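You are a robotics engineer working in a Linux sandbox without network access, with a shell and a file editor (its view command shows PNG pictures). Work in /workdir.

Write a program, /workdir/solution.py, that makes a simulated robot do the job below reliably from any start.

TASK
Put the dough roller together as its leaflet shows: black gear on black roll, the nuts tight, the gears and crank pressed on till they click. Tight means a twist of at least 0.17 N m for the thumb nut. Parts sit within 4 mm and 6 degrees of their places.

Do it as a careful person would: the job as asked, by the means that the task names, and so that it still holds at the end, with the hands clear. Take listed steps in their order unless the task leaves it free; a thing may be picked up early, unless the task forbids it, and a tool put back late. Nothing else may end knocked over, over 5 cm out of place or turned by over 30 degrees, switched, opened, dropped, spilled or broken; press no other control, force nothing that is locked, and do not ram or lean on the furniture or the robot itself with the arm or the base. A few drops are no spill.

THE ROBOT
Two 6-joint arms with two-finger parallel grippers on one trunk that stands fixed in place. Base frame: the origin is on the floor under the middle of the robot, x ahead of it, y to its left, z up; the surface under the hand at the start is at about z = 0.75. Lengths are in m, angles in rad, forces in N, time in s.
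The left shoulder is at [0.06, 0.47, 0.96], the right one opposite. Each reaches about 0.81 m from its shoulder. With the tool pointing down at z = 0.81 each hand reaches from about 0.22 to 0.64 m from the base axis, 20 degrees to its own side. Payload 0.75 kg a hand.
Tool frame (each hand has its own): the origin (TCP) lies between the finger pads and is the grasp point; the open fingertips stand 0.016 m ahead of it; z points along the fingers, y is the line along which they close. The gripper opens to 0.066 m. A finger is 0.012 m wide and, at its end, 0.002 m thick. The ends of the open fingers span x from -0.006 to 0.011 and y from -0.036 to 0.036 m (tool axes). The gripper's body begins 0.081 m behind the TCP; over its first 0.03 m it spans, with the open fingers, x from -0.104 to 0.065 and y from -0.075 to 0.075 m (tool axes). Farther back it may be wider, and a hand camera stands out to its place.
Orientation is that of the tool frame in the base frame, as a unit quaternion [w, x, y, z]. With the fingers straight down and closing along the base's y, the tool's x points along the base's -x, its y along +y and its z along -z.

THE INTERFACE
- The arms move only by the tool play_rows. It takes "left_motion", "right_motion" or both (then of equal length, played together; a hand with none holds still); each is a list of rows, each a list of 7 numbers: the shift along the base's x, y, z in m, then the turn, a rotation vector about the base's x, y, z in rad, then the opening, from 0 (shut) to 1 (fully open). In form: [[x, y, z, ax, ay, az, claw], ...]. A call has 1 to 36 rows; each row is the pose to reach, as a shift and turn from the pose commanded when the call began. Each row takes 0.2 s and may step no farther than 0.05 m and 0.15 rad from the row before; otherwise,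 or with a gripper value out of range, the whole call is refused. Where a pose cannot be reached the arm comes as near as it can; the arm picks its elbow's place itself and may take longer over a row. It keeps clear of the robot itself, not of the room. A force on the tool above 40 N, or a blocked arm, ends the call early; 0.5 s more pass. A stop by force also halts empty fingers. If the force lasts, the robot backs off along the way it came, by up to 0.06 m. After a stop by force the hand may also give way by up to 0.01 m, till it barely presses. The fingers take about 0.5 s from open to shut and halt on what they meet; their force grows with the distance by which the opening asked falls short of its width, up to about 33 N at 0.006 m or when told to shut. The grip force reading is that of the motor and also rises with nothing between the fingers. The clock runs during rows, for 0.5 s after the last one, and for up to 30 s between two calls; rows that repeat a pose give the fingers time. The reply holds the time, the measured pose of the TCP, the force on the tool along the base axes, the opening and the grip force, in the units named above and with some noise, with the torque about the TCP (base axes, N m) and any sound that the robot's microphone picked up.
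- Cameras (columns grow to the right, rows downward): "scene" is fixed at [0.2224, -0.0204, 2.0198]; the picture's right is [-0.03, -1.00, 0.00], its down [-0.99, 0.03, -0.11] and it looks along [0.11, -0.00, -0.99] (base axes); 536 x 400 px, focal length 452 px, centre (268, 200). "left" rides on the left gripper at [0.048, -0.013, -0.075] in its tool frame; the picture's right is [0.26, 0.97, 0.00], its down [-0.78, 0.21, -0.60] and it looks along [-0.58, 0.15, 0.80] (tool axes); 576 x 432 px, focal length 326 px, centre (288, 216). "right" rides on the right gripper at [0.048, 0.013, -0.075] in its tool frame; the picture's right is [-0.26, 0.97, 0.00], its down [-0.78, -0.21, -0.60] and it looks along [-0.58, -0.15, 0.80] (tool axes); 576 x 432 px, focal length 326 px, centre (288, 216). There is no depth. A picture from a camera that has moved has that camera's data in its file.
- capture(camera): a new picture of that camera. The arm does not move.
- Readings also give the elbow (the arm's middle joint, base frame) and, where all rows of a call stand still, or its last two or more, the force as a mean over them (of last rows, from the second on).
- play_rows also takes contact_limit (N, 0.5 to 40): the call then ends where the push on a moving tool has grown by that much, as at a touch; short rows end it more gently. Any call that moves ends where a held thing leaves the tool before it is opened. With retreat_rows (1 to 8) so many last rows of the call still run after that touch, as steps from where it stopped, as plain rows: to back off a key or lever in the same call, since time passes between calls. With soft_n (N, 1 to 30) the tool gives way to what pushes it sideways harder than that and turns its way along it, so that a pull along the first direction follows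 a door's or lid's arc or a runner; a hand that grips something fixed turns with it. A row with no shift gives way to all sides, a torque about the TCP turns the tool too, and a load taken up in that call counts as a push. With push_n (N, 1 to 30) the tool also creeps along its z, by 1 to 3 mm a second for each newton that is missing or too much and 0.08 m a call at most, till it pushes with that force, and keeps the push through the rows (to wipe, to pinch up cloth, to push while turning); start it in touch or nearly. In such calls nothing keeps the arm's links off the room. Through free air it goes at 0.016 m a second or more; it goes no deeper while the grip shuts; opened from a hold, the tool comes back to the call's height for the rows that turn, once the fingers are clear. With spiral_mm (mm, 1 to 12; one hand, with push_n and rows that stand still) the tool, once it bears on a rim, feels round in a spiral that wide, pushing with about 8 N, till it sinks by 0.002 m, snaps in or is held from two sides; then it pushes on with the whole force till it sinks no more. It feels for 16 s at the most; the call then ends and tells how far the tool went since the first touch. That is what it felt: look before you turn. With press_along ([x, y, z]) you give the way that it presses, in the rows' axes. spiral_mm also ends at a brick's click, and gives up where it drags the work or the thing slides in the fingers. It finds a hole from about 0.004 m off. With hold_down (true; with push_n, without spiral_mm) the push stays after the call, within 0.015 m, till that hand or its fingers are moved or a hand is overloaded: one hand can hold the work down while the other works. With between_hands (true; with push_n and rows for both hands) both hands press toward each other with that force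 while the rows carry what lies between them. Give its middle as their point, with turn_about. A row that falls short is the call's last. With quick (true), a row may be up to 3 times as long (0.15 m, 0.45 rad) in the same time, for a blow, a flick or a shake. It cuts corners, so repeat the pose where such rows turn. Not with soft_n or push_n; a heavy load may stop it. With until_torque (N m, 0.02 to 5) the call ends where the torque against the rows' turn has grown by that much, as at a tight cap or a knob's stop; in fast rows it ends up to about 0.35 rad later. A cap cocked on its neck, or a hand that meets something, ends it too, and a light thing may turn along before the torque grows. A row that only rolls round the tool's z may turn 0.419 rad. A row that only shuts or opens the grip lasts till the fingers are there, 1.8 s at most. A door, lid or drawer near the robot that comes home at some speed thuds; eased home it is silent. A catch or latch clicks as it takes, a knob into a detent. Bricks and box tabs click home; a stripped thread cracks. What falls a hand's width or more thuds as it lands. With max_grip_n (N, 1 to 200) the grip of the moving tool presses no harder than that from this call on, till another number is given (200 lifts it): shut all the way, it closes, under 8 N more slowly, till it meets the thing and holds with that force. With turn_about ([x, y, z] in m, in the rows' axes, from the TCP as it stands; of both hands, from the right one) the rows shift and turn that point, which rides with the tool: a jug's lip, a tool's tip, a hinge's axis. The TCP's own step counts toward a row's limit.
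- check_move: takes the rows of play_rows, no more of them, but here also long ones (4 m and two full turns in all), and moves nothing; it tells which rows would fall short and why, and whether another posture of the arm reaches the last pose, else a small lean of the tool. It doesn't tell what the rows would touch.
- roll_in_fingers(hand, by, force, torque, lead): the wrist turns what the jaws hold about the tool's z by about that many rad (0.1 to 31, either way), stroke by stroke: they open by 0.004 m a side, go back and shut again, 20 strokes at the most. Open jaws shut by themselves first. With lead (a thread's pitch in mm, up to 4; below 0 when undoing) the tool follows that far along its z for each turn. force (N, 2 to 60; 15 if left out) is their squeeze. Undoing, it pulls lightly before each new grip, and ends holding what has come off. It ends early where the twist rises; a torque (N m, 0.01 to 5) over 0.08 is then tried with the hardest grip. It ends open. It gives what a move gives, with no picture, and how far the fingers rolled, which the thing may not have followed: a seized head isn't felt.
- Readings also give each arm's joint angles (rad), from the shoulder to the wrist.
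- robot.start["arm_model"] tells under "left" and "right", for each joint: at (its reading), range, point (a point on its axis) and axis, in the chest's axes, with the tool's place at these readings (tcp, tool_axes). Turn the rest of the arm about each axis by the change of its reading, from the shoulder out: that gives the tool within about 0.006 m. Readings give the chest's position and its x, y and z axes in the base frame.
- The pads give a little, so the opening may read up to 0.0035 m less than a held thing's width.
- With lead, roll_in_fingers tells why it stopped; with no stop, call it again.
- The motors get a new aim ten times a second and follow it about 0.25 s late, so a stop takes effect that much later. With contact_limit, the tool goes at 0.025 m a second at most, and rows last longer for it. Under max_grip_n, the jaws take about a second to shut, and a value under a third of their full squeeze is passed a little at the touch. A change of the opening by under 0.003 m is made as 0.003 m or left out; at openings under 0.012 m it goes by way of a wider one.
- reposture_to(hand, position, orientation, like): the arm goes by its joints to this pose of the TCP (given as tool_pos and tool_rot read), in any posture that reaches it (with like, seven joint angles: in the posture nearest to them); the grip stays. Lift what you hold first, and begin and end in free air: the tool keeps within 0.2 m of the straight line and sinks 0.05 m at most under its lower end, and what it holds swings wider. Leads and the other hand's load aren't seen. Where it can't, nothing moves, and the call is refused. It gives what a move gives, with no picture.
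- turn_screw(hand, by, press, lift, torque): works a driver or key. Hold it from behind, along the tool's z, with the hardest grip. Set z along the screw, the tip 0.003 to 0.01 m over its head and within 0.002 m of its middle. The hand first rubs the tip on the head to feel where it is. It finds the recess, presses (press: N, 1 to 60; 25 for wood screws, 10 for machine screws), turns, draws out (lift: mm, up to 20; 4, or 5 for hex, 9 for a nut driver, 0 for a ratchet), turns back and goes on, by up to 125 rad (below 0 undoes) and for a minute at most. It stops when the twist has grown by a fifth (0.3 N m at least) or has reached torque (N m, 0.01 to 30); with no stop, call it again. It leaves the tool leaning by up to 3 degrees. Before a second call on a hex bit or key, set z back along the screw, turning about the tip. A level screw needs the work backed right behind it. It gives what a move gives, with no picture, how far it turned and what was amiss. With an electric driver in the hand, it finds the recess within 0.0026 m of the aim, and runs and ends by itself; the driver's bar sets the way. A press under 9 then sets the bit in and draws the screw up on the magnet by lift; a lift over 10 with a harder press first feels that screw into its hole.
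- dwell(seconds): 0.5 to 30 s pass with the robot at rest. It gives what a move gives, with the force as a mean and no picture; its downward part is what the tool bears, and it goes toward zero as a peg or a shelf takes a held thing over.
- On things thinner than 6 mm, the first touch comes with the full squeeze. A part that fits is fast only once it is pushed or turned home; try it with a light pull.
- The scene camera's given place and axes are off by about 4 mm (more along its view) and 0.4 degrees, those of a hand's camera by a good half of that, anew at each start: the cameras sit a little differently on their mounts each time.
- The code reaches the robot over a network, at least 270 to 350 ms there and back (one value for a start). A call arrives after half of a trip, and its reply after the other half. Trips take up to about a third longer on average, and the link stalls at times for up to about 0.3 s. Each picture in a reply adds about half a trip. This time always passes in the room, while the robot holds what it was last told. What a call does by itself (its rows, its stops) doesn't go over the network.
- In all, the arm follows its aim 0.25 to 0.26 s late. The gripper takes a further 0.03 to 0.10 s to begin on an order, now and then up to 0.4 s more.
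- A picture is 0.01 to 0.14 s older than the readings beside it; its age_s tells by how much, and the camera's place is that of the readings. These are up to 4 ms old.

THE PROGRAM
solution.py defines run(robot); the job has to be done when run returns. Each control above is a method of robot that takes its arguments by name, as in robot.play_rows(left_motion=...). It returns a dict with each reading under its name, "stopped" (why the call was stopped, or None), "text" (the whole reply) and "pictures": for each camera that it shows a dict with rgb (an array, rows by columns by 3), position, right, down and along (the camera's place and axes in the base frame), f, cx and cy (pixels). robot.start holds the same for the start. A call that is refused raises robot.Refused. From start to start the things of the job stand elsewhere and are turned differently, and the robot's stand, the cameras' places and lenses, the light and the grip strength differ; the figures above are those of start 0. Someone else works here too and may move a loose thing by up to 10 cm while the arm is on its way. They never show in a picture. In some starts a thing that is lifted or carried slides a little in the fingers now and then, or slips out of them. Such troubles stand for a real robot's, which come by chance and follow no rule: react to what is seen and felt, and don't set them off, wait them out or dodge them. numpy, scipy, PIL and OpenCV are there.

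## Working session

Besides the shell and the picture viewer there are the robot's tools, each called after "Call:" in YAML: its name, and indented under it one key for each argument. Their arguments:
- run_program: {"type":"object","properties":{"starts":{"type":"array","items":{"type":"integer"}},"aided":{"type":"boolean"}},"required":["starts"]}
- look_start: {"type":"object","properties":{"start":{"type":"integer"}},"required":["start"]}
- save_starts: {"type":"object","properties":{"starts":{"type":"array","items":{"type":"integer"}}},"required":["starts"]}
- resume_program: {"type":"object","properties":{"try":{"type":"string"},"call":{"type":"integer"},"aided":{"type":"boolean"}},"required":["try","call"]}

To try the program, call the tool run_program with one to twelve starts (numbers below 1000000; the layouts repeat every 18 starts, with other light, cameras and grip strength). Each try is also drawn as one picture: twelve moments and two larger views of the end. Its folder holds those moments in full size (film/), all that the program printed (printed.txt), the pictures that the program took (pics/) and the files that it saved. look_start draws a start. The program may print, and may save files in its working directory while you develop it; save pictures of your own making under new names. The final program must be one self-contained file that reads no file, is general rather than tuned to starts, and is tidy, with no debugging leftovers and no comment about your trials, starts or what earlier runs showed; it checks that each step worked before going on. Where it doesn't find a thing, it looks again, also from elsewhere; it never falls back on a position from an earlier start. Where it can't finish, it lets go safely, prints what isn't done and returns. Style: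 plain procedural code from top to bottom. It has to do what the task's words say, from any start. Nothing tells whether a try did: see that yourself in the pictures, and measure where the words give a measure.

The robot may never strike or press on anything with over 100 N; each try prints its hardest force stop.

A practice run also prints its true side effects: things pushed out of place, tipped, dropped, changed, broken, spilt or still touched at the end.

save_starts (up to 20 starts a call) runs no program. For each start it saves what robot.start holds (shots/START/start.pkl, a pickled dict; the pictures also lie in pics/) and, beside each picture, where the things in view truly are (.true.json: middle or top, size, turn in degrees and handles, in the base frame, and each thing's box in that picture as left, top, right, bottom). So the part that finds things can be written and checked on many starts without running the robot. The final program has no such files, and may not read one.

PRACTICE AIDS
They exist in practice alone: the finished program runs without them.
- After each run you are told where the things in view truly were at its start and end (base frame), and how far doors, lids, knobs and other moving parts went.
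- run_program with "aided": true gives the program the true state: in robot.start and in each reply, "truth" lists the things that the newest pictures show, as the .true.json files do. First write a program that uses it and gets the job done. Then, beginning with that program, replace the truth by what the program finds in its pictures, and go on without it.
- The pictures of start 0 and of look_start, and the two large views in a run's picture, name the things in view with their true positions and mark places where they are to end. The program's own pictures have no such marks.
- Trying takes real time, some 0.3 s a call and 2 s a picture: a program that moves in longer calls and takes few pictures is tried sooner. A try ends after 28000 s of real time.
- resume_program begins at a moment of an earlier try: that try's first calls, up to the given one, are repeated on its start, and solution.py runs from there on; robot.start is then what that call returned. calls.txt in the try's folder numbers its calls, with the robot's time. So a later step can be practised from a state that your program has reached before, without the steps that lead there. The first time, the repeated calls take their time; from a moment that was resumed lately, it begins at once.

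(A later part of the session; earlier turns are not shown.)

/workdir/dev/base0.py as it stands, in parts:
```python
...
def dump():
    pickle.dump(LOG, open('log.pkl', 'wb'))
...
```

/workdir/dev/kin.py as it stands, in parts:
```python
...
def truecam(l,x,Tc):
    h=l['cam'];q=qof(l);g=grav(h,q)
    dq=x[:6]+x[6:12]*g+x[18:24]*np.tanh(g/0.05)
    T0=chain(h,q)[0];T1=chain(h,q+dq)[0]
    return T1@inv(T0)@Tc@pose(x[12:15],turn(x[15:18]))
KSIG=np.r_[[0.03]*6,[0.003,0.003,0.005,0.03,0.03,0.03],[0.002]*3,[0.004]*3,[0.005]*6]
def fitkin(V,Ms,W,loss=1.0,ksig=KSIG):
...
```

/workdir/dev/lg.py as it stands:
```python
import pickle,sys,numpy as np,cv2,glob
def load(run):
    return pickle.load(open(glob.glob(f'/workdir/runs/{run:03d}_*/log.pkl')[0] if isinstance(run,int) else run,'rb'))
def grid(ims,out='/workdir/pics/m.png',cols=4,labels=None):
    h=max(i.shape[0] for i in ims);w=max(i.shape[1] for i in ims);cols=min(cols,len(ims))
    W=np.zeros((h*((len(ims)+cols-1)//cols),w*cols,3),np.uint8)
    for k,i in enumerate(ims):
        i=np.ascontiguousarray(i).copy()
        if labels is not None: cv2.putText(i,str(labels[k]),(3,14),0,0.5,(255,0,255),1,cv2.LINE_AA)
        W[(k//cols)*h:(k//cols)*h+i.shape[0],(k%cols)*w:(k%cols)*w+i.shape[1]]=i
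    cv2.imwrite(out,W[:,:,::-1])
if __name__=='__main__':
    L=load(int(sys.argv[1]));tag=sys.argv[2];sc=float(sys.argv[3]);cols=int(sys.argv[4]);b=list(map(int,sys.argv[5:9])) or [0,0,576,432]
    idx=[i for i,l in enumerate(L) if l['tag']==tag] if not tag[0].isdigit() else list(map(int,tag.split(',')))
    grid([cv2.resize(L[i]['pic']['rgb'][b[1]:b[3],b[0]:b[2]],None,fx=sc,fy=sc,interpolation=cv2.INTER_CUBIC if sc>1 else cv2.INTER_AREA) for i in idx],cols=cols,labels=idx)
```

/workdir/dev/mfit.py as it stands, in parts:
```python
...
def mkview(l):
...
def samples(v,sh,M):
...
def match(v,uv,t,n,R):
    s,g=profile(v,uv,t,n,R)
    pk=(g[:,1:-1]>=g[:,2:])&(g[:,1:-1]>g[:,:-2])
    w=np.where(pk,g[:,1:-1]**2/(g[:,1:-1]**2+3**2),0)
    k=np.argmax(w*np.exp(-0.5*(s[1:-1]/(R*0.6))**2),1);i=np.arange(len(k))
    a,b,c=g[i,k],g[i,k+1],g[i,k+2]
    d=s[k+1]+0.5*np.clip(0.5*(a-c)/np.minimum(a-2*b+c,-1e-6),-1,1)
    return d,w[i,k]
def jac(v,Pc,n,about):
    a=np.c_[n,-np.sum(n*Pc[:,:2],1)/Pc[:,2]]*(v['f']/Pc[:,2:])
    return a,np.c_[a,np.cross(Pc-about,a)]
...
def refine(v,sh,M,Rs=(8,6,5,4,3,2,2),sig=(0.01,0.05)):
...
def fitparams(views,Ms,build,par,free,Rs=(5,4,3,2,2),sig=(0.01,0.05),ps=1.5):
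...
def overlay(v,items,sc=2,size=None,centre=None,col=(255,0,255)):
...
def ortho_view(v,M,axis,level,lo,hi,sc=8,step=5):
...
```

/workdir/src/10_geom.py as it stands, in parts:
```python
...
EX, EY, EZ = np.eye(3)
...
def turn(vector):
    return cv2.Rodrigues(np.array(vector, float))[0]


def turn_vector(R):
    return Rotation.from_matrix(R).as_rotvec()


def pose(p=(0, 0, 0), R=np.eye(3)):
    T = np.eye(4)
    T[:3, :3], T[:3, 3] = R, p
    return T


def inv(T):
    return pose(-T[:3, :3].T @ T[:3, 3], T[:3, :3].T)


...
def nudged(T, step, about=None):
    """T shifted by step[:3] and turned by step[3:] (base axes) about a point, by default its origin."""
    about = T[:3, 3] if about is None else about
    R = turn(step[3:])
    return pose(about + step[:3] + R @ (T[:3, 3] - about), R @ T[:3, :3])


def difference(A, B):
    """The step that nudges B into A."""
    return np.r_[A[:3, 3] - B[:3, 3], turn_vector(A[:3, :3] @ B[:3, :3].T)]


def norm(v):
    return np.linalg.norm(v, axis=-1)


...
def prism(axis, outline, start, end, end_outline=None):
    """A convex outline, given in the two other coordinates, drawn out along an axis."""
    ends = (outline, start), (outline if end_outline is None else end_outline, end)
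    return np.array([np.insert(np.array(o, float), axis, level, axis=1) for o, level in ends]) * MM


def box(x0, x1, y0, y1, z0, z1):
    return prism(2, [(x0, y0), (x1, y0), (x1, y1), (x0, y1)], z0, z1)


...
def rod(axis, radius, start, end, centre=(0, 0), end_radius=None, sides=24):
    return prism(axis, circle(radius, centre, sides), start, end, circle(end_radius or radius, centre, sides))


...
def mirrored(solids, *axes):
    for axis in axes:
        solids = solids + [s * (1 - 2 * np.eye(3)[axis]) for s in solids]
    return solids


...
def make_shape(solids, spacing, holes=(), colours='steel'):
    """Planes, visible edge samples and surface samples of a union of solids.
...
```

View /workdir/pics/m.png

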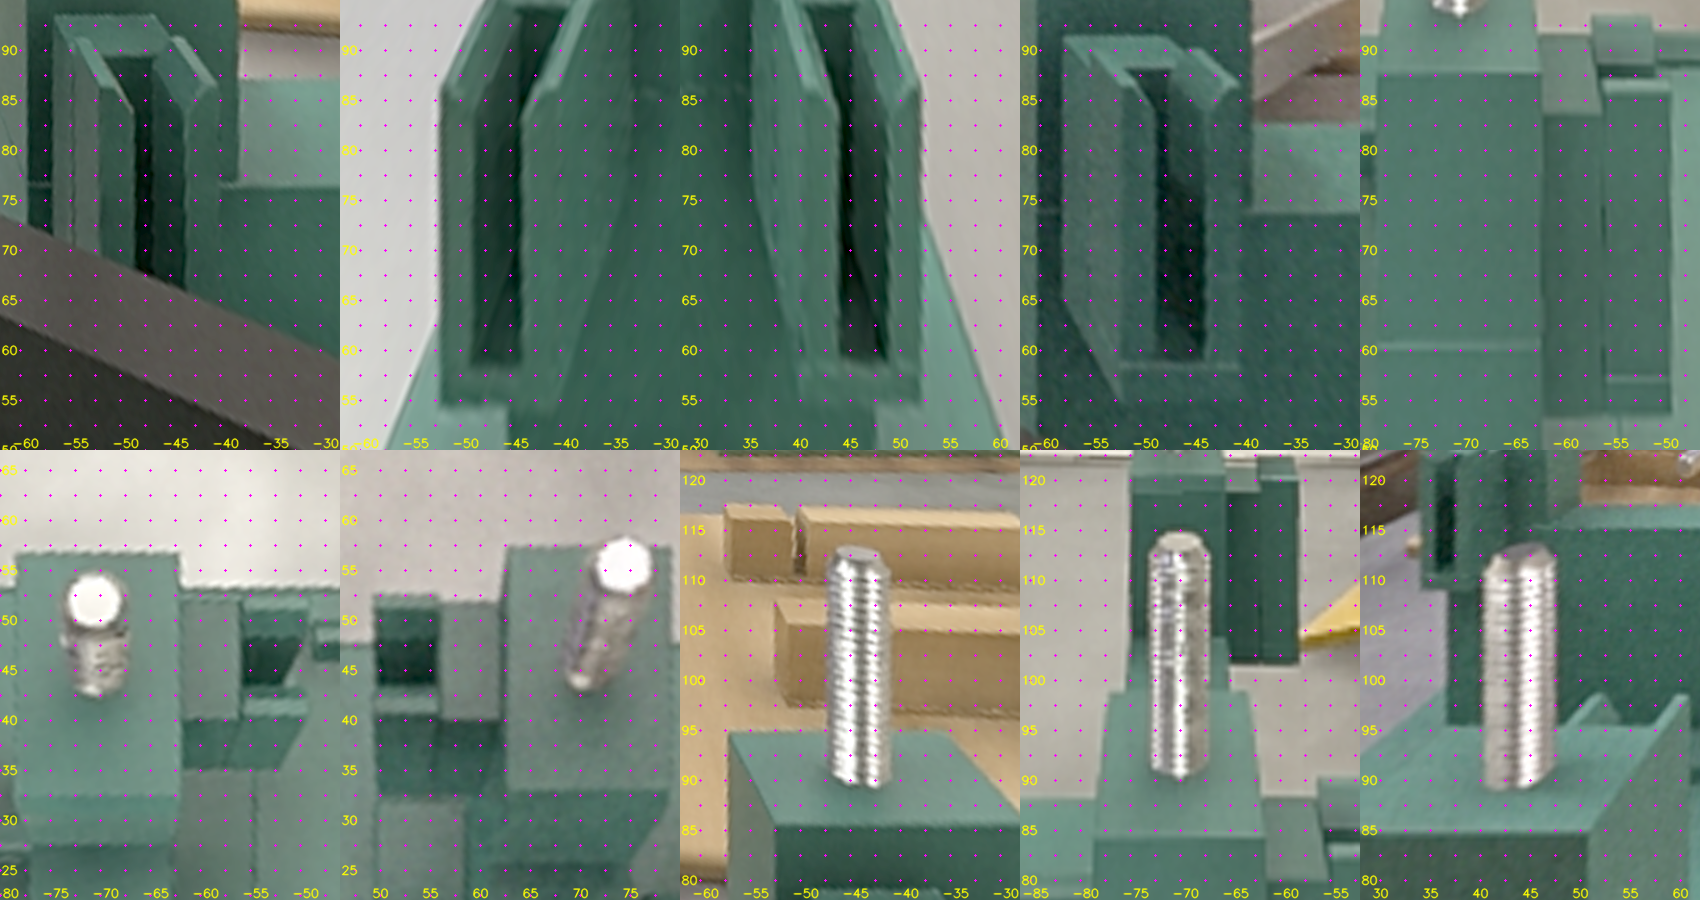

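```bash
cd /workdir; cat > dev/f5.py <<'E'
exec(open('/workdir/dev/mfit.py').read());exec(open('/workdir/dev/kin.py').read())
L=load(5)[1:]+[l for l in load(6) if l['tag']=='cheek']
V=[mkview(l) for l in L]
_,Ms,xl,xr,W=pickle.load(open('dev/f3.pkl','rb'))
Ms=[M@pose([0,0,-0.0014]) for M in Ms]
par=dict(bx=125,by=75,bz=12,bc=1,c0=62.2,c1=78,cy=55,nz=66,ny=30.3,pz=92,sx=70.1,sy=44,sr=3,sz=114,ch=2,
 ry0=63.5,ry1=67.5,rx=40,rz=16,qx0=49,qx1=53,qy=50,qz=16,lx=108,ly0=33,ly1=37,lz=18,px0=86.7,px1=111,py=32.5,pt=26,ex0=116.4,ex1=119.5,ey=30,ez=16,
 k0=49.3,ky0=40.3,ky1=52.3,kz0=56.5,kz1=86,kz2=88,ks0=44,ks1=48.8,kx=56,kb=60)
def build(p):
    g=type('P',(),p)
    R=lambda x,y:[(-x,-y),(x,-y),(x,y),(-x,y)]
    s=[box(-g.bx,g.bx,-g.by,g.by,g.bc,g.bz-g.bc),box(g.px0,g.px1,-g.py,g.py,g.bz,g.pt),box(g.ex0,g.ex1,-g.ey,g.ey,g.bz,g.ez),box(-g.bx+0.3,g.bx-0.3,-g.by+0.3,g.by-0.3,g.bz-g.bc,g.bz)]
    s+=mirrored([box(g.c0,g.c1,-g.cy,g.cy,g.bz,g.nz),box(g.qx0,g.qx1,-g.qy,g.qy,g.bz,g.qz)],0)
    s+=mirrored([box(-g.rx,g.rx,g.ry0,g.ry1,g.bz,g.rz),box(-g.lx,-g.c1,g.ly0,g.ly1,g.bz,g.lz)],1)
    s+=mirrored([prism(0,[(g.ny,g.nz),(g.cy,g.nz),(g.cy,g.pz),(g.ny+g.ch,g.pz),(g.ny,g.pz-g.ch)],g.c0,g.c1),rod(2,g.sr,g.pz,g.sz,(g.sx,g.sy)),
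       box(g.kx,g.c0,g.ky0,g.ky1,g.kz0,g.kz1),
       prism(0,[(g.ky0,g.kz0),(g.ks0,g.kz0),(g.ks0,g.kz2-3),(g.ky0+1.5,g.kz2),(g.ky0,g.kz2)],g.k0,g.kx),
       prism(0,[(g.ky1,g.kz0),(g.ks1,g.kz0),(g.ks1,g.kz2-3),(g.ky1-1.5,g.kz2),(g.ky1,g.kz2)],g.k0,g.kx),box(g.k0,g.kx,g.ks0,g.ks1,g.kz0,g.kb)],0,1)
    return s,[],3
par,Ms=fitparams(V,Ms,build,par,[k for k in par if k not in('bx','pz','sr','sz')],Rs=(4,3,3,2,2),ps=1)
sh=make_shape(build(par)[0],3)
W=pose([0.452,0.04,0.75],turn(EZ*np.radians(-89)))
xl,xr,W2,r=fitkin(V,Ms,W)
print((xl/KSIG),(xr/KSIG),difference(W2,W)*1000,sep='\n')
print(np.c_[norm(r[:,:3])*0.5,np.degrees(norm(r[:,3:])*0.003)].mean(0))
pickle.dump((par,Ms,xl,xr,W2),open('dev/f5.pkl','wb'))
ims=[ortho_view(V[20],Ms[20],1,-40,(-65,0),(-5,30),9,2.5),ortho_view(V[29],Ms[29],1,-32,(70,0),(130,30),9,2.5),ortho_view(V[30],Ms[30],1,-32,(70,0),(130,30),9,2.5),
ortho_view(V[19],Ms[19],2,12,(-125,-60),(-65,-30),9,2.5),ortho_view(V[23],Ms[23],2,12,(20,45),(80,75),9,2.5),ortho_view(V[18],Ms[18],0,-40,(20,0),(80,30),9,2.5)]
grid(ims,cols=3)
E
python3 dev/f5.py
```

```text
by=74.81(0.03) bz=11.92(0.08) bc=0.71(0.08) c0=62.23(0.04) c1=78.05(0.04) cy=54.99(0.04) nz=65.99(0.07) ny=30.18(0.04) sx=70.15(0.06) sy=44.18(0.05) ch=1.61(0.08) ry0=63.40(0.05) ry1=66.83(0.06) rx=40.06(0.15) rz=14.74(0.12) qx0=49.06(0.06) qx1=52.62(0.17) qy=49.82(0.18) qz=15.76(0.13) lx=107.82(0.27) ly0=34.30(0.15) ly1=37.07(0.16) lz=17.22(0.36) px0=86.68(0.10) px1=111.01(0.09) py=32.44(0.12) pt=25.90(0.17) ex0=115.86(0.10) ex1=119.32(0.10) ey=29.82(0.28) ez=17.85(0.23) k0=49.31(0.04) ky0=40.18(0.04) ky1=52.08(0.05) kz0=56.41(0.13) kz1=86.06(0.09) kz2=88.09(0.08) ks0=43.71(0.06) ks1=48.54(0.06) kx=55.95(0.07) kb=60.54(0.19)
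[-0.48  0.04 -0.06  0.63  1.23 -1.78 -0.   -0.05 -0.21 -0.03  0.11  0.06 -0.5  -1.12 -0.14  0.62 -0.36  0.12  0.    0.01 -0.01 -0.02 -0.04 -0.02]
[ 0.52 -0.03  0.27 -1.2  -0.41 -0.73  0.    0.11 -0.17 -0.1   0.14  0.03 -0.6  -0.8   1.97  0.23 -0.81 -0.62  0.   -0.01  0.05 -0.01 -0.18 -0.07]
[-1.85  1.33 -0.57  0.03 -0.04 10.02]
[0.57 0.23]
```

View /workdir/pics/m.png

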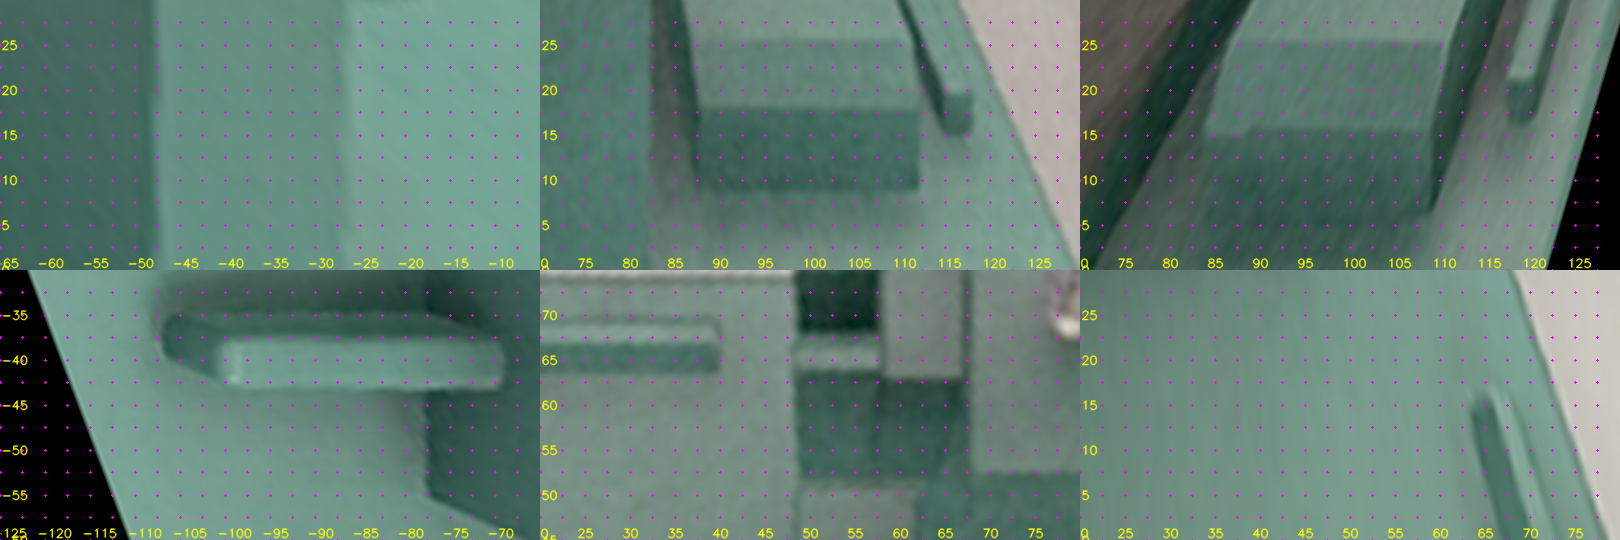

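```bash
cd /workdir
cat > dev/p0.py <<'E'
exec(open('/workdir/dev/mfit.py').read());exec(open('/workdir/dev/kin.py').read())
L=load(6)
_,_,xl,xr,Wf=pickle.load(open('/workdir/dev/f5.pkl','rb'))
def views(ix,L=L):
    V=[mkview(L[i]) for i in ix]
    for v in V: v['C']=truecam(v['l'],xl if v['cam']=='left' else xr,v['T'])
    return V
def joint_refine(V,sh,W,Rs=(10,8,6,4,3,2)):
    for R in Rs:
        rows=[]
        for v in V:
            M=inv(v['C'])@W;idx,Pc,uv,t,n=samples(v,sh,M)
            if len(idx)<5: continue
            d,w=match(v,uv,t,n,R);a,J=jac(v,Pc,n,M[:3,3]);Rc=v['C'][:3,:3]
            rows.append((np.c_[J[:,:3]@Rc.T,J[:,3:]@Rc.T],d,w))
        J,d,w=[np.concatenate(x) for x in zip(*rows)];x=np.zeros(6)
        for k in range(5):
            ww=w/(1+((d-J@x)/(R*0.5))**2)**2;x=np.linalg.solve((J.T*ww)@J+np.diag([1e4]*3+[100]*3),(J.T*ww)@d)
        W=nudged(W,x)
    return W
def fitpart(ix,build,par,W,fixed=(),show=None,size=(230,200),sc=1.9,Rs=(5,4,3,2,2),L=L,ps=1.5,cols=4):
    V=views(ix,L);sol,holes,sp=build(par);sh=make_shape(sol,sp,holes)
    W=joint_refine(V,sh,W)
    Ms=[inv(v['C'])@W for v in V]
    Ms=[refine(v,sh,M,(5,4,3),(0.001,0.005))[0] for v,M in zip(V,Ms)]
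    par,Ms=fitparams(V,Ms,build,par,[k for k in par if k not in fixed],Rs=Rs,sig=(0.0007,0.005),ps=ps)
    sol,holes,sp=build(par);sh=make_shape(sol,sp,holes)
    print(W[:3,3]*1000,np.degrees(turn_vector(W[:3,:3])))
    ims=[overlay(V[i],[(sh,Ms[i])],sc,size) for i in (show if show is not None else range(len(V)))]
    return par,V,Ms,ims
def yawpose(p,yaw): return pose(p,turn(EZ*np.radians(yaw)))
E
cat > dev/p1.py <<'E'
exec(open('/workdir/dev/p0.py').read())
par=dict(cx=8,cy=30,h=26,sz=10,s0=10,s1=20,f0=8.5,f1=11.5,fy=35,fz=7,fy0=25,fh=26,ch=1.5)
def build(p):
    g=type('P',(),p)
    s=[box(-g.cx,g.cx,-g.cy,g.cy,0,g.sz),prism(0,[(-g.s0,g.sz),(g.s0,g.sz),(g.s0,g.h-g.ch),(g.s0-g.ch,g.h),(-g.s0+g.ch,g.h),(-g.s0,g.h-g.ch)],-g.cx,g.cx)]
    s+=mirrored([prism(0,[(g.s1,g.sz),(g.cy,g.sz),(g.cy,g.h),(g.s1+g.ch,g.h),(g.s1,g.h-g.ch)],-g.cx,g.cx)],1)
    s+=mirrored([box(g.f0,g.f1,-g.fy,g.fy,0,g.fz)],0)+mirrored([box(g.f0,g.f1,g.fy0,g.fy,g.fz,g.fh)],0,1)
    return s,[],1.5
par,V,Ms,ims=fitpart(range(26,33),build,par,yawpose([0.3045,0.052,0.75],67),show=[0,1,2,5],size=(200,180),sc=2.2)
print([np.round(inv(M)[:3,3]*1000).astype(int).tolist() for M in Ms])
sg=lambda i:np.sign(inv(Ms[i])[0,3])
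grid(ims,'pics/a.png')
grid([ortho_view(V[i],Ms[i],0,11.5*sg(i),(-40,-4),(40,36),7.3,2.5) for i in (2,5)]+[ortho_view(V[0],Ms[0],2,26,(-20,-40),(20,40),7.3,2.5).transpose(1,0,2)],'pics/b.png',3)
a,b=cv2.imread('pics/a.png'),cv2.imread('pics/b.png');grid([a[...,::-1],b[...,::-1]],cols=1)
E
python3 dev/p1.py
```

```text
cx=8.81(0.11) cy=29.50(0.11) h=25.60(0.24) sz=8.63(0.37) s0=10.15(0.07) s1=21.04(0.08) f0=8.63(0.07) f1=11.47(0.06) fy=34.99(0.10) fz=7.53(0.35) fy0=25.01(0.24) fh=25.65(0.23) ch=1.25(0.07)
[303.9   50.99 748.43] [ 0.03 -0.28 68.  ]
[[1, -2, 162], [44, -88, 148], [99, -14, 152], [65, 70, 154], [-26, 84, 155], [-85, 12, 153], [-50, -75, 148]]
```

View /workdir/pics/m.png

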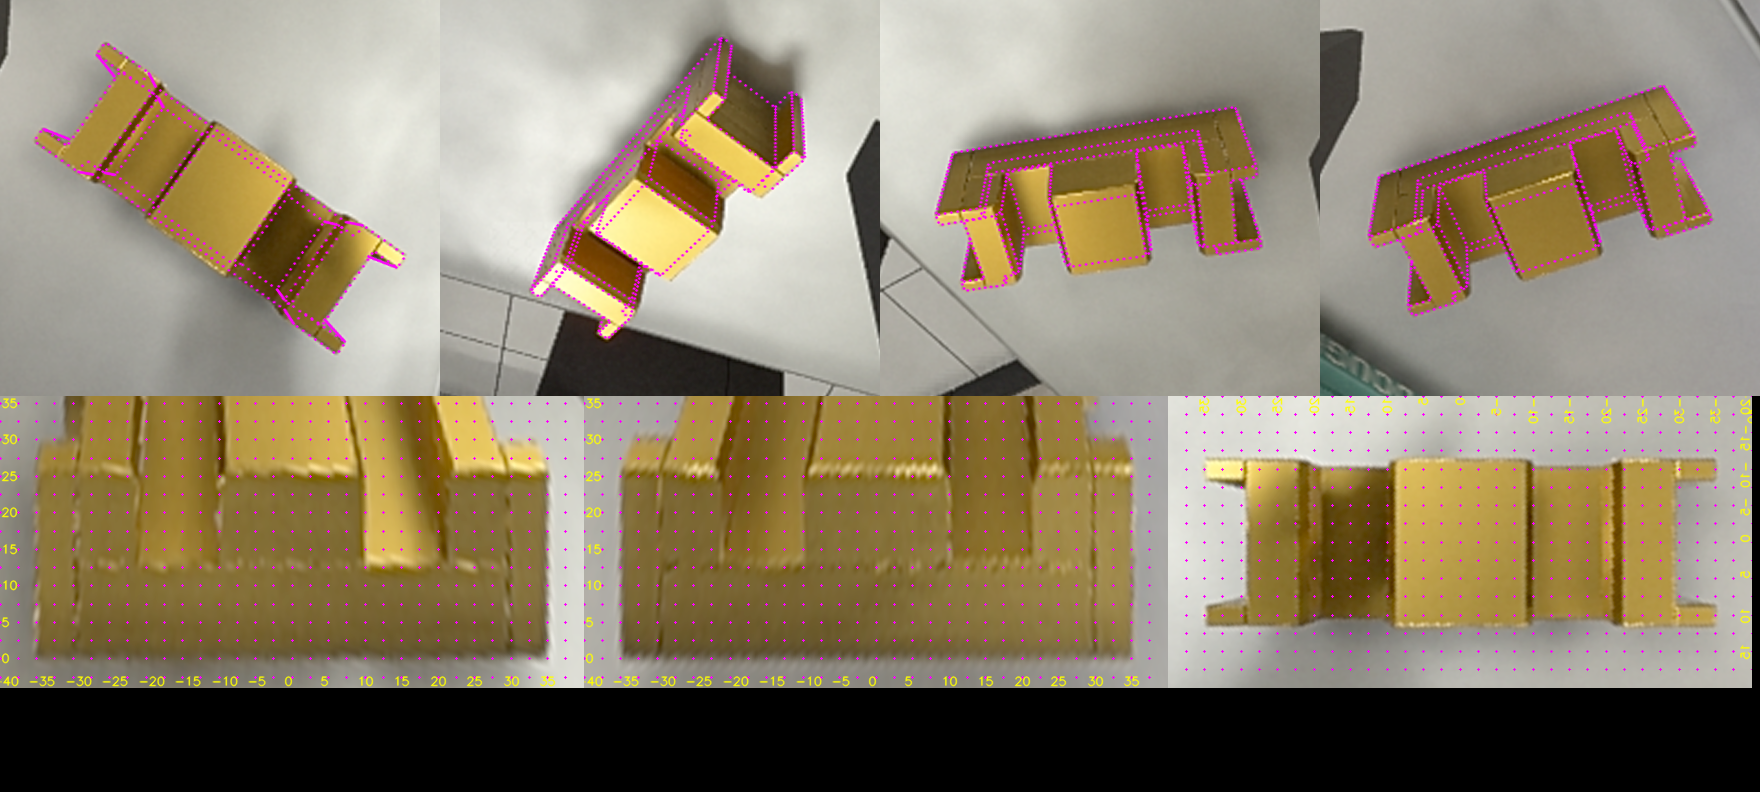

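```bash
cd /workdir
cat > dev/p2.py <<'E'
exec(open('/workdir/dev/p0.py').read())
out=[]
par=dict(x=8,y=55,z=8,rx=6,ry=20,rz=20,hr=3.5,hy=44)
def build(p):
    g=type('P',(),p)
    return [box(-g.x,g.x,-g.y,g.y,0,g.z),box(-g.rx,g.rx,-g.ry,g.ry,g.z,g.rz)],[(2,g.hr,g.z,(0,s*g.hy),1) for s in(-1,1)],2
par,V,Ms,ims=fitpart(range(65,74),build,par,yawpose([0.375,-0.35,0.758],-90),show=[0,6],size=(250,250),sc=1.7);out+=ims
par=dict(r=15,b=55,jr=5,l=80,c0=84,c1=87,cr=6.5,sr=4,e=140)
def build(p):
    g=type('P',(),p)
    return [rod(0,g.r,-g.b,g.b),rod(0,g.jr,-g.l,-g.b),rod(0,g.jr,g.b,g.c0),rod(0,g.cr,g.c0,g.c1),rod(0,g.sr,g.c1,g.e)],[],2
par,V,Ms,ims=fitpart(range(12,21),build,par,yawpose([0.327,0.353,0.779],-95)@pose([-0.03,0,0]),show=[0,5],size=(330,330),sc=1.3,Rs=(8,6,5,4,3,2),ps=3);out+=ims
o2=[ortho_view(V[i],Ms[i],2,0,(-100,-20),(150,80),3.4,5) for i in (0,5)]
grid(out,'pics/a.png');grid(o2,'pics/b.png')
a,b=cv2.imread('pics/a.png'),cv2.imread('pics/b.png');grid([a[...,::-1],b[...,::-1]],cols=1)
E
python3 dev/p2.py
```

```text
x=7.89(0.04) y=55.17(0.13) z=7.52(0.13) rx=5.90(0.08) ry=19.28(0.14) rz=19.46(0.19) hr=3.53(0.07) hy=44.25(0.14)
[ 375.01 -349.65  756.4 ] [ -2.26  -1.7  -89.32]
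r=14.95(0.05) b=58.55(0.22) jr=4.14(0.13) l=81.14(0.38) c0=86.96(0.26) c1=86.97(0.26) cr=7.18(0.20) sr=3.97(0.08) e=139.74(0.32)
[325.52 382.24 778.8 ] [-10.87  12.09 -94.06]
```

View /workdir/pics/m.png

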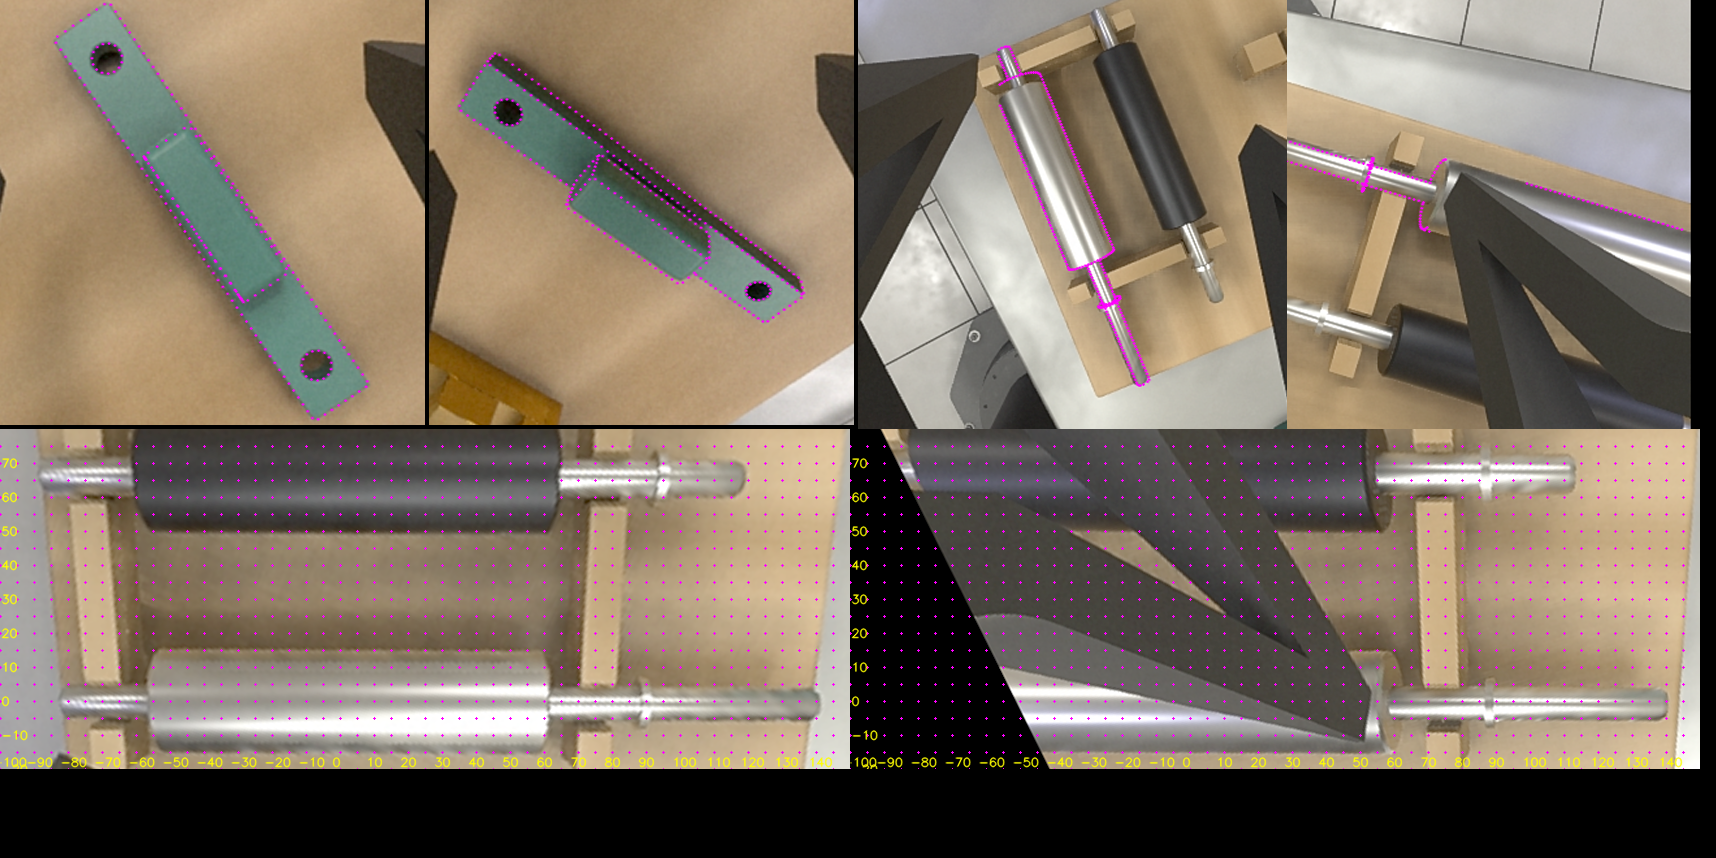

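```bash
cd /workdir
cat > dev/p3.py <<'E'
exec(open('/workdir/dev/p0.py').read())
out=[]
par=dict(r=15,b=56,jr=5,l=82,c0=85.5,c1=88,cr=6.5,sr=4,e=138,e2=110,dy=62,dx=0)
def build(p):
    g=type('P',(),p);s=[]
    for y,e,x in((0,g.e,0),(g.dy,g.e2,g.dx)):
        s+=[rod(0,g.r,x-g.b,x+g.b,(y,0)),rod(0,g.jr,x-g.l,x-g.b,(y,0)),rod(0,g.jr,x+g.b,x+g.c0,(y,0)),rod(0,g.cr,x+g.c0,x+g.c1,(y,0)),rod(0,g.sr,x+g.c1,x+e,(y,0))]
    return s,[],2
par,V,Ms,ims=fitpart(range(12,21),build,par,yawpose([0.327,0.353,0.779],-95)@pose([-0.028,0,0]),show=[],Rs=(4,3,3,2,2),ps=2)
o2=[ortho_view(V[5],Ms[5],2,0,(45,-12),(145,12),8.5,2.5),ortho_view(V[5],Ms[5],2,0,(45,50),(145,74),8.5,2.5),ortho_view(V[7],Ms[7],2,0,(45,-12),(145,12),8.5,2.5),ortho_view(V[2],Ms[2],2,0,(-100,50),(0,74),8.5,2.5)]
par=dict(r=15,w=12,hr=8,e=24,br=4.2,dx=60,rr=13)
def build(p):
    g=type('P',(),p);s=[];h=[]
    for x in (0,g.dx):
        s+=[rod(0,g.r,x,x+g.w),rod(0,g.hr,x+g.w,x+g.e)];h+=[(0,g.br,x,(0,0),-1),(0,g.br,x+g.e,(0,0),1)]
    return s,h,1
par,V,Ms,ims=fitpart(range(43,55),build,par,yawpose([0.445,-0.41,0.775],-90)@pose([-0.012,0,0]),show=[4,7,10],Rs=(6,4,3,3,2,2),fixed=['rr'],size=(240,200),sc=1.7)
print([np.round(inv(M)[:3,3]*1000).astype(int).tolist() for M in Ms])
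ims+=[ortho_view(V[7],Ms[7],0,0,(-21,-21),(21,21),8.1,2.5)]
grid(ims,'pics/a.png');grid(o2,'pics/b.png',2)
a,b=cv2.imread('pics/a.png'),cv2.imread('pics/b.png');grid([a[...,::-1],b[...,::-1]],cols=1)
E
python3 dev/p3.py
```

```text
r=14.85(0.04) b=55.76(0.13) jr=4.80(0.08) l=82.65(0.30) c0=84.41(0.18) c1=86.86(0.19) cr=7.38(0.11) sr=3.97(0.07) e=137.48(0.30) e2=109.10(0.31) dy=62.16(0.10) dx=0.16(0.13)
[325.28 379.6  778.78] [  0.44   0.21 -94.73]
r=15.62(0.05) w=12.04(0.08) hr=8.91(0.06) e=24.23(0.08) br=4.63(0.09) dx=59.82(0.10)
[ 445.14 -396.91  775.09] [ -2.21   3.44 -90.3 ]
[[40, -7, 122], [33, 74, 120], [-30, 24, 114], [-30, -52, 111], [43, -87, 111], [108, -44, 115], [105, 37, 120], [-99, -10, 75], [-28, -127, 70], [112, -124, 73], [176, -2, 79], [105, 115, 84]]
```

View /workdir/pics/m.png

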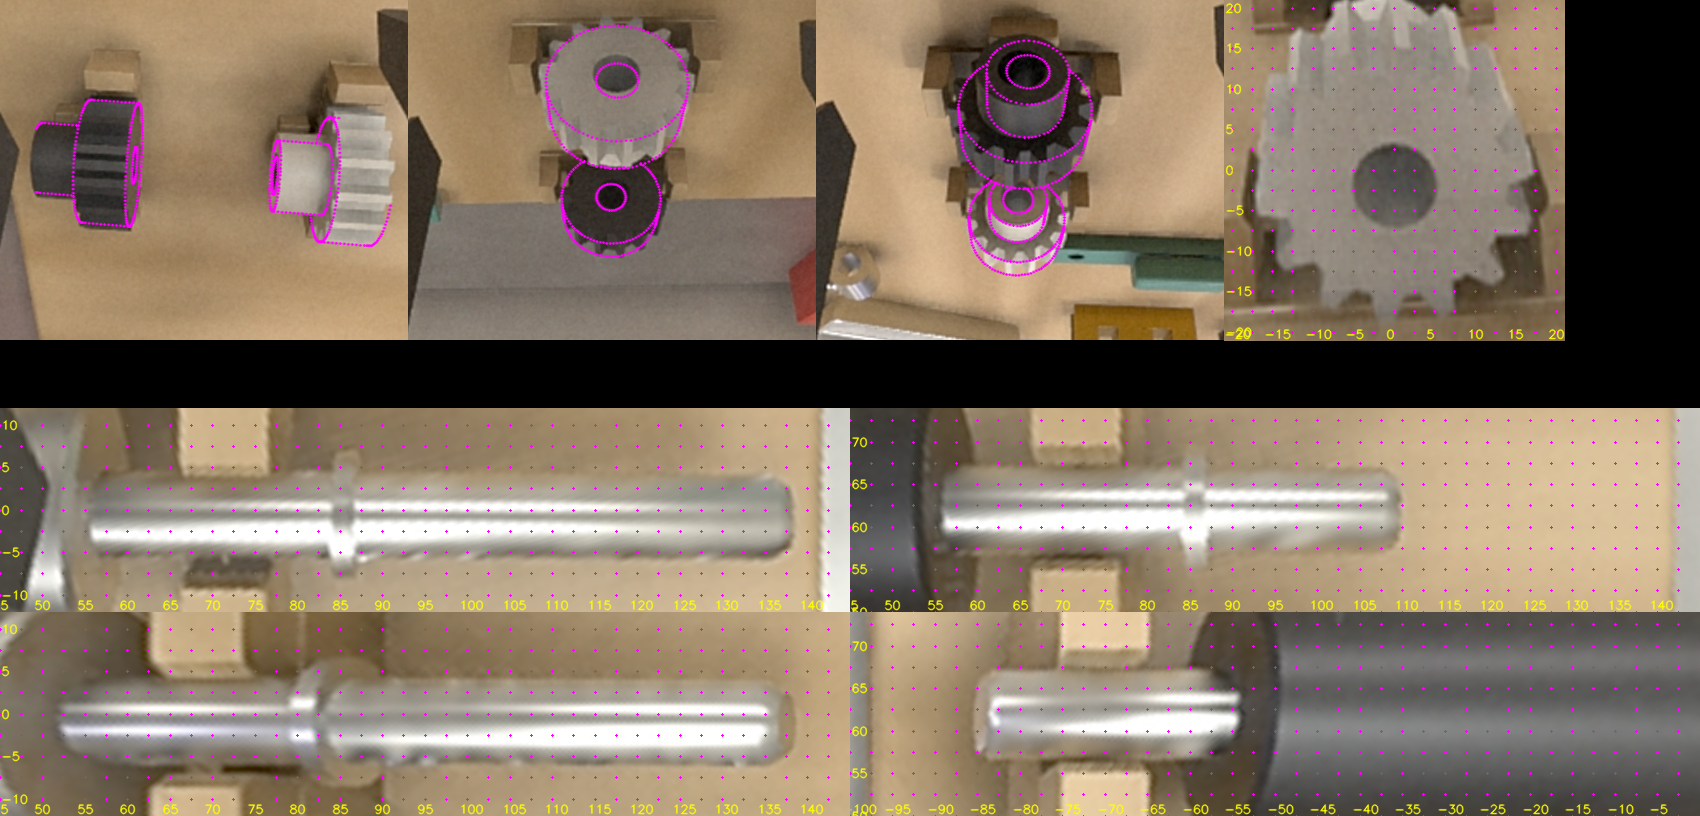

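```bash
cd /workdir
cat > dev/p4.py <<'E'
exec(open('/workdir/dev/p0.py').read())
V=views([55,58,60,62]);I=[inv(v['C']) for v in V]
Wc=yawpose([0.54,-0.31,0.758],-90)
grid([ortho_view(v,M@Wc,2,9,(-30,-30),(65,60),4.6,5) for v,M in zip(V,I)],'pics/a.png')
V=views([83,85,87,89]);I=[inv(v['C']) for v in V]
Wc=yawpose([0.592,-0.579,0.75],-127)
print([np.round((inv(Wc)@v['C'])[:3,3]*1000).astype(int).tolist() for v in V])
grid([ortho_view(v,M@Wc,2,31,(-70,-65),(70,65),3.1,5) for v,M in zip(V,I)],'pics/b.png')
a,b=cv2.imread('pics/a.png'),cv2.imread('pics/b.png');grid([a[...,::-1],b[...,::-1]],cols=1)
E
python3 dev/p4.py
```

```text
[[-70, -55, 184], [-95, -18, 143], [46, -75, 149], [7, 75, 153]]
```

View /workdir/pics/m.png

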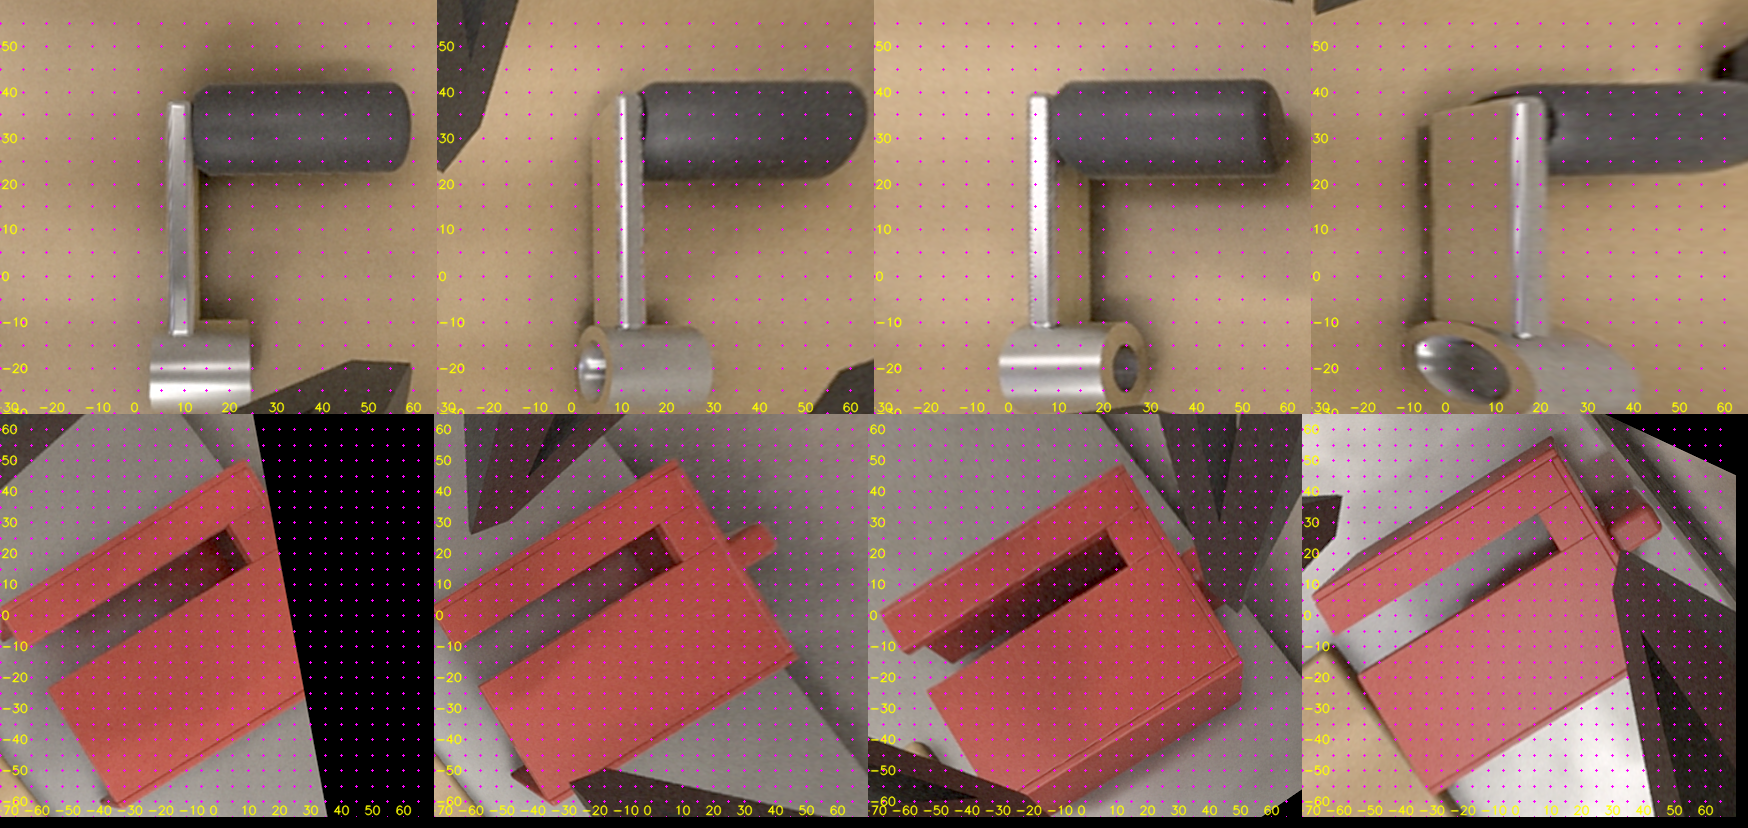

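```bash
cd /workdir; cat > dev/p5.py <<'E'
exec(open('/workdir/dev/p0.py').read())
out=[]
par=dict(hl=21,hr=9.5,br=5.2,a0=5.5,a1=10.5,aw=7,al=58,gr=9.5,gz=52,ge=55)
def build(p):
    g=type('P',(),p)
    return [rod(0,g.hr,0,g.hl),box(g.a0,g.a1,-g.aw,g.aw,-g.al,-6),rod(0,g.gr,g.a1+2,g.ge-2,(0,-g.gz)),rod(0,g.gr,g.a1+2,g.a1,(0,-g.gz),g.gr-2),rod(0,g.gr,g.ge-2,g.ge,(0,-g.gz),g.gr-2)],[(0,g.br,0,(0,0),-1),(0,g.br,g.hl,(0,0),1)],1.5
W=yawpose([0.54,-0.31,0.758],-90)@pose([0.003,-0.02,0.0095],turn(EX*np.pi/2))
par,V,Ms,ims=fitpart(range(55,65),build,par,W,show=[3,7],size=(230,200),sc=1.9);out+=ims
par=dict(x=15.75,y=39,t=2.5,h=99,s0=-22.5,s1=-8.5,sh=80,tx=6,ty=12,th=113,t2=2.5,tt=2.5)
def build(p):
    g=type('P',(),p)
    return mirrored([box(-g.x,g.x,g.y-g.t,g.y,0,g.h)],1)+[box(-g.x,g.x,-g.y+g.t,g.y-g.t,g.h-g.tt,g.h),box(g.x-g.t2,g.x,-g.y+g.t,g.s0,0,g.h-g.tt),box(g.x-g.t2,g.x,g.s1,g.y-g.t,0,g.h-g.tt),box(g.x-g.t2,g.x,g.s0,g.s1,g.sh,g.h-g.tt),box(-g.tx,g.tx,-g.ty,g.ty,g.h,g.th)],[],2.5
c,s=np.cos(np.radians(30.5)),np.sin(np.radians(30.5))
W=yawpose([0.592,-0.579,0.75],-127)@pose([-0.052,-0.031,0.0158],np.array([[0,0,1],[s,-c,0],[c,s,0]]).T)
par,V,Ms,ims=fitpart(range(83,94),build,par,W,show=[2,4,6,8,9,10],size=(300,270),sc=1.45,Rs=(8,6,5,4,3,2),ps=2);out+=ims
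grid(out)
E
python3 dev/p5.py
```

```text
hl=20.49(0.14) hr=9.89(0.07) br=5.03(0.14) a0=5.05(0.13) a1=8.74(0.13) aw=6.94(0.09) al=57.85(0.21) gr=9.60(0.04) gz=51.88(0.12) ge=54.53(0.16)
[ 519.49 -313.16  766.  ] [ 69.49 -68.56 -68.41]
x=15.47(0.09) y=38.96(0.08) t=2.55(0.15) h=96.67(0.20) s0=-23.26(0.09) s1=-8.16(0.08) sh=79.16(0.20) tx=3.40(0.38) ty=11.68(0.31) th=112.95(0.24) t2=2.54(0.12) tt=1.38(0.25)
[ 598.52 -521.02  762.63] [ 65.25 -71.92  65.15]
```

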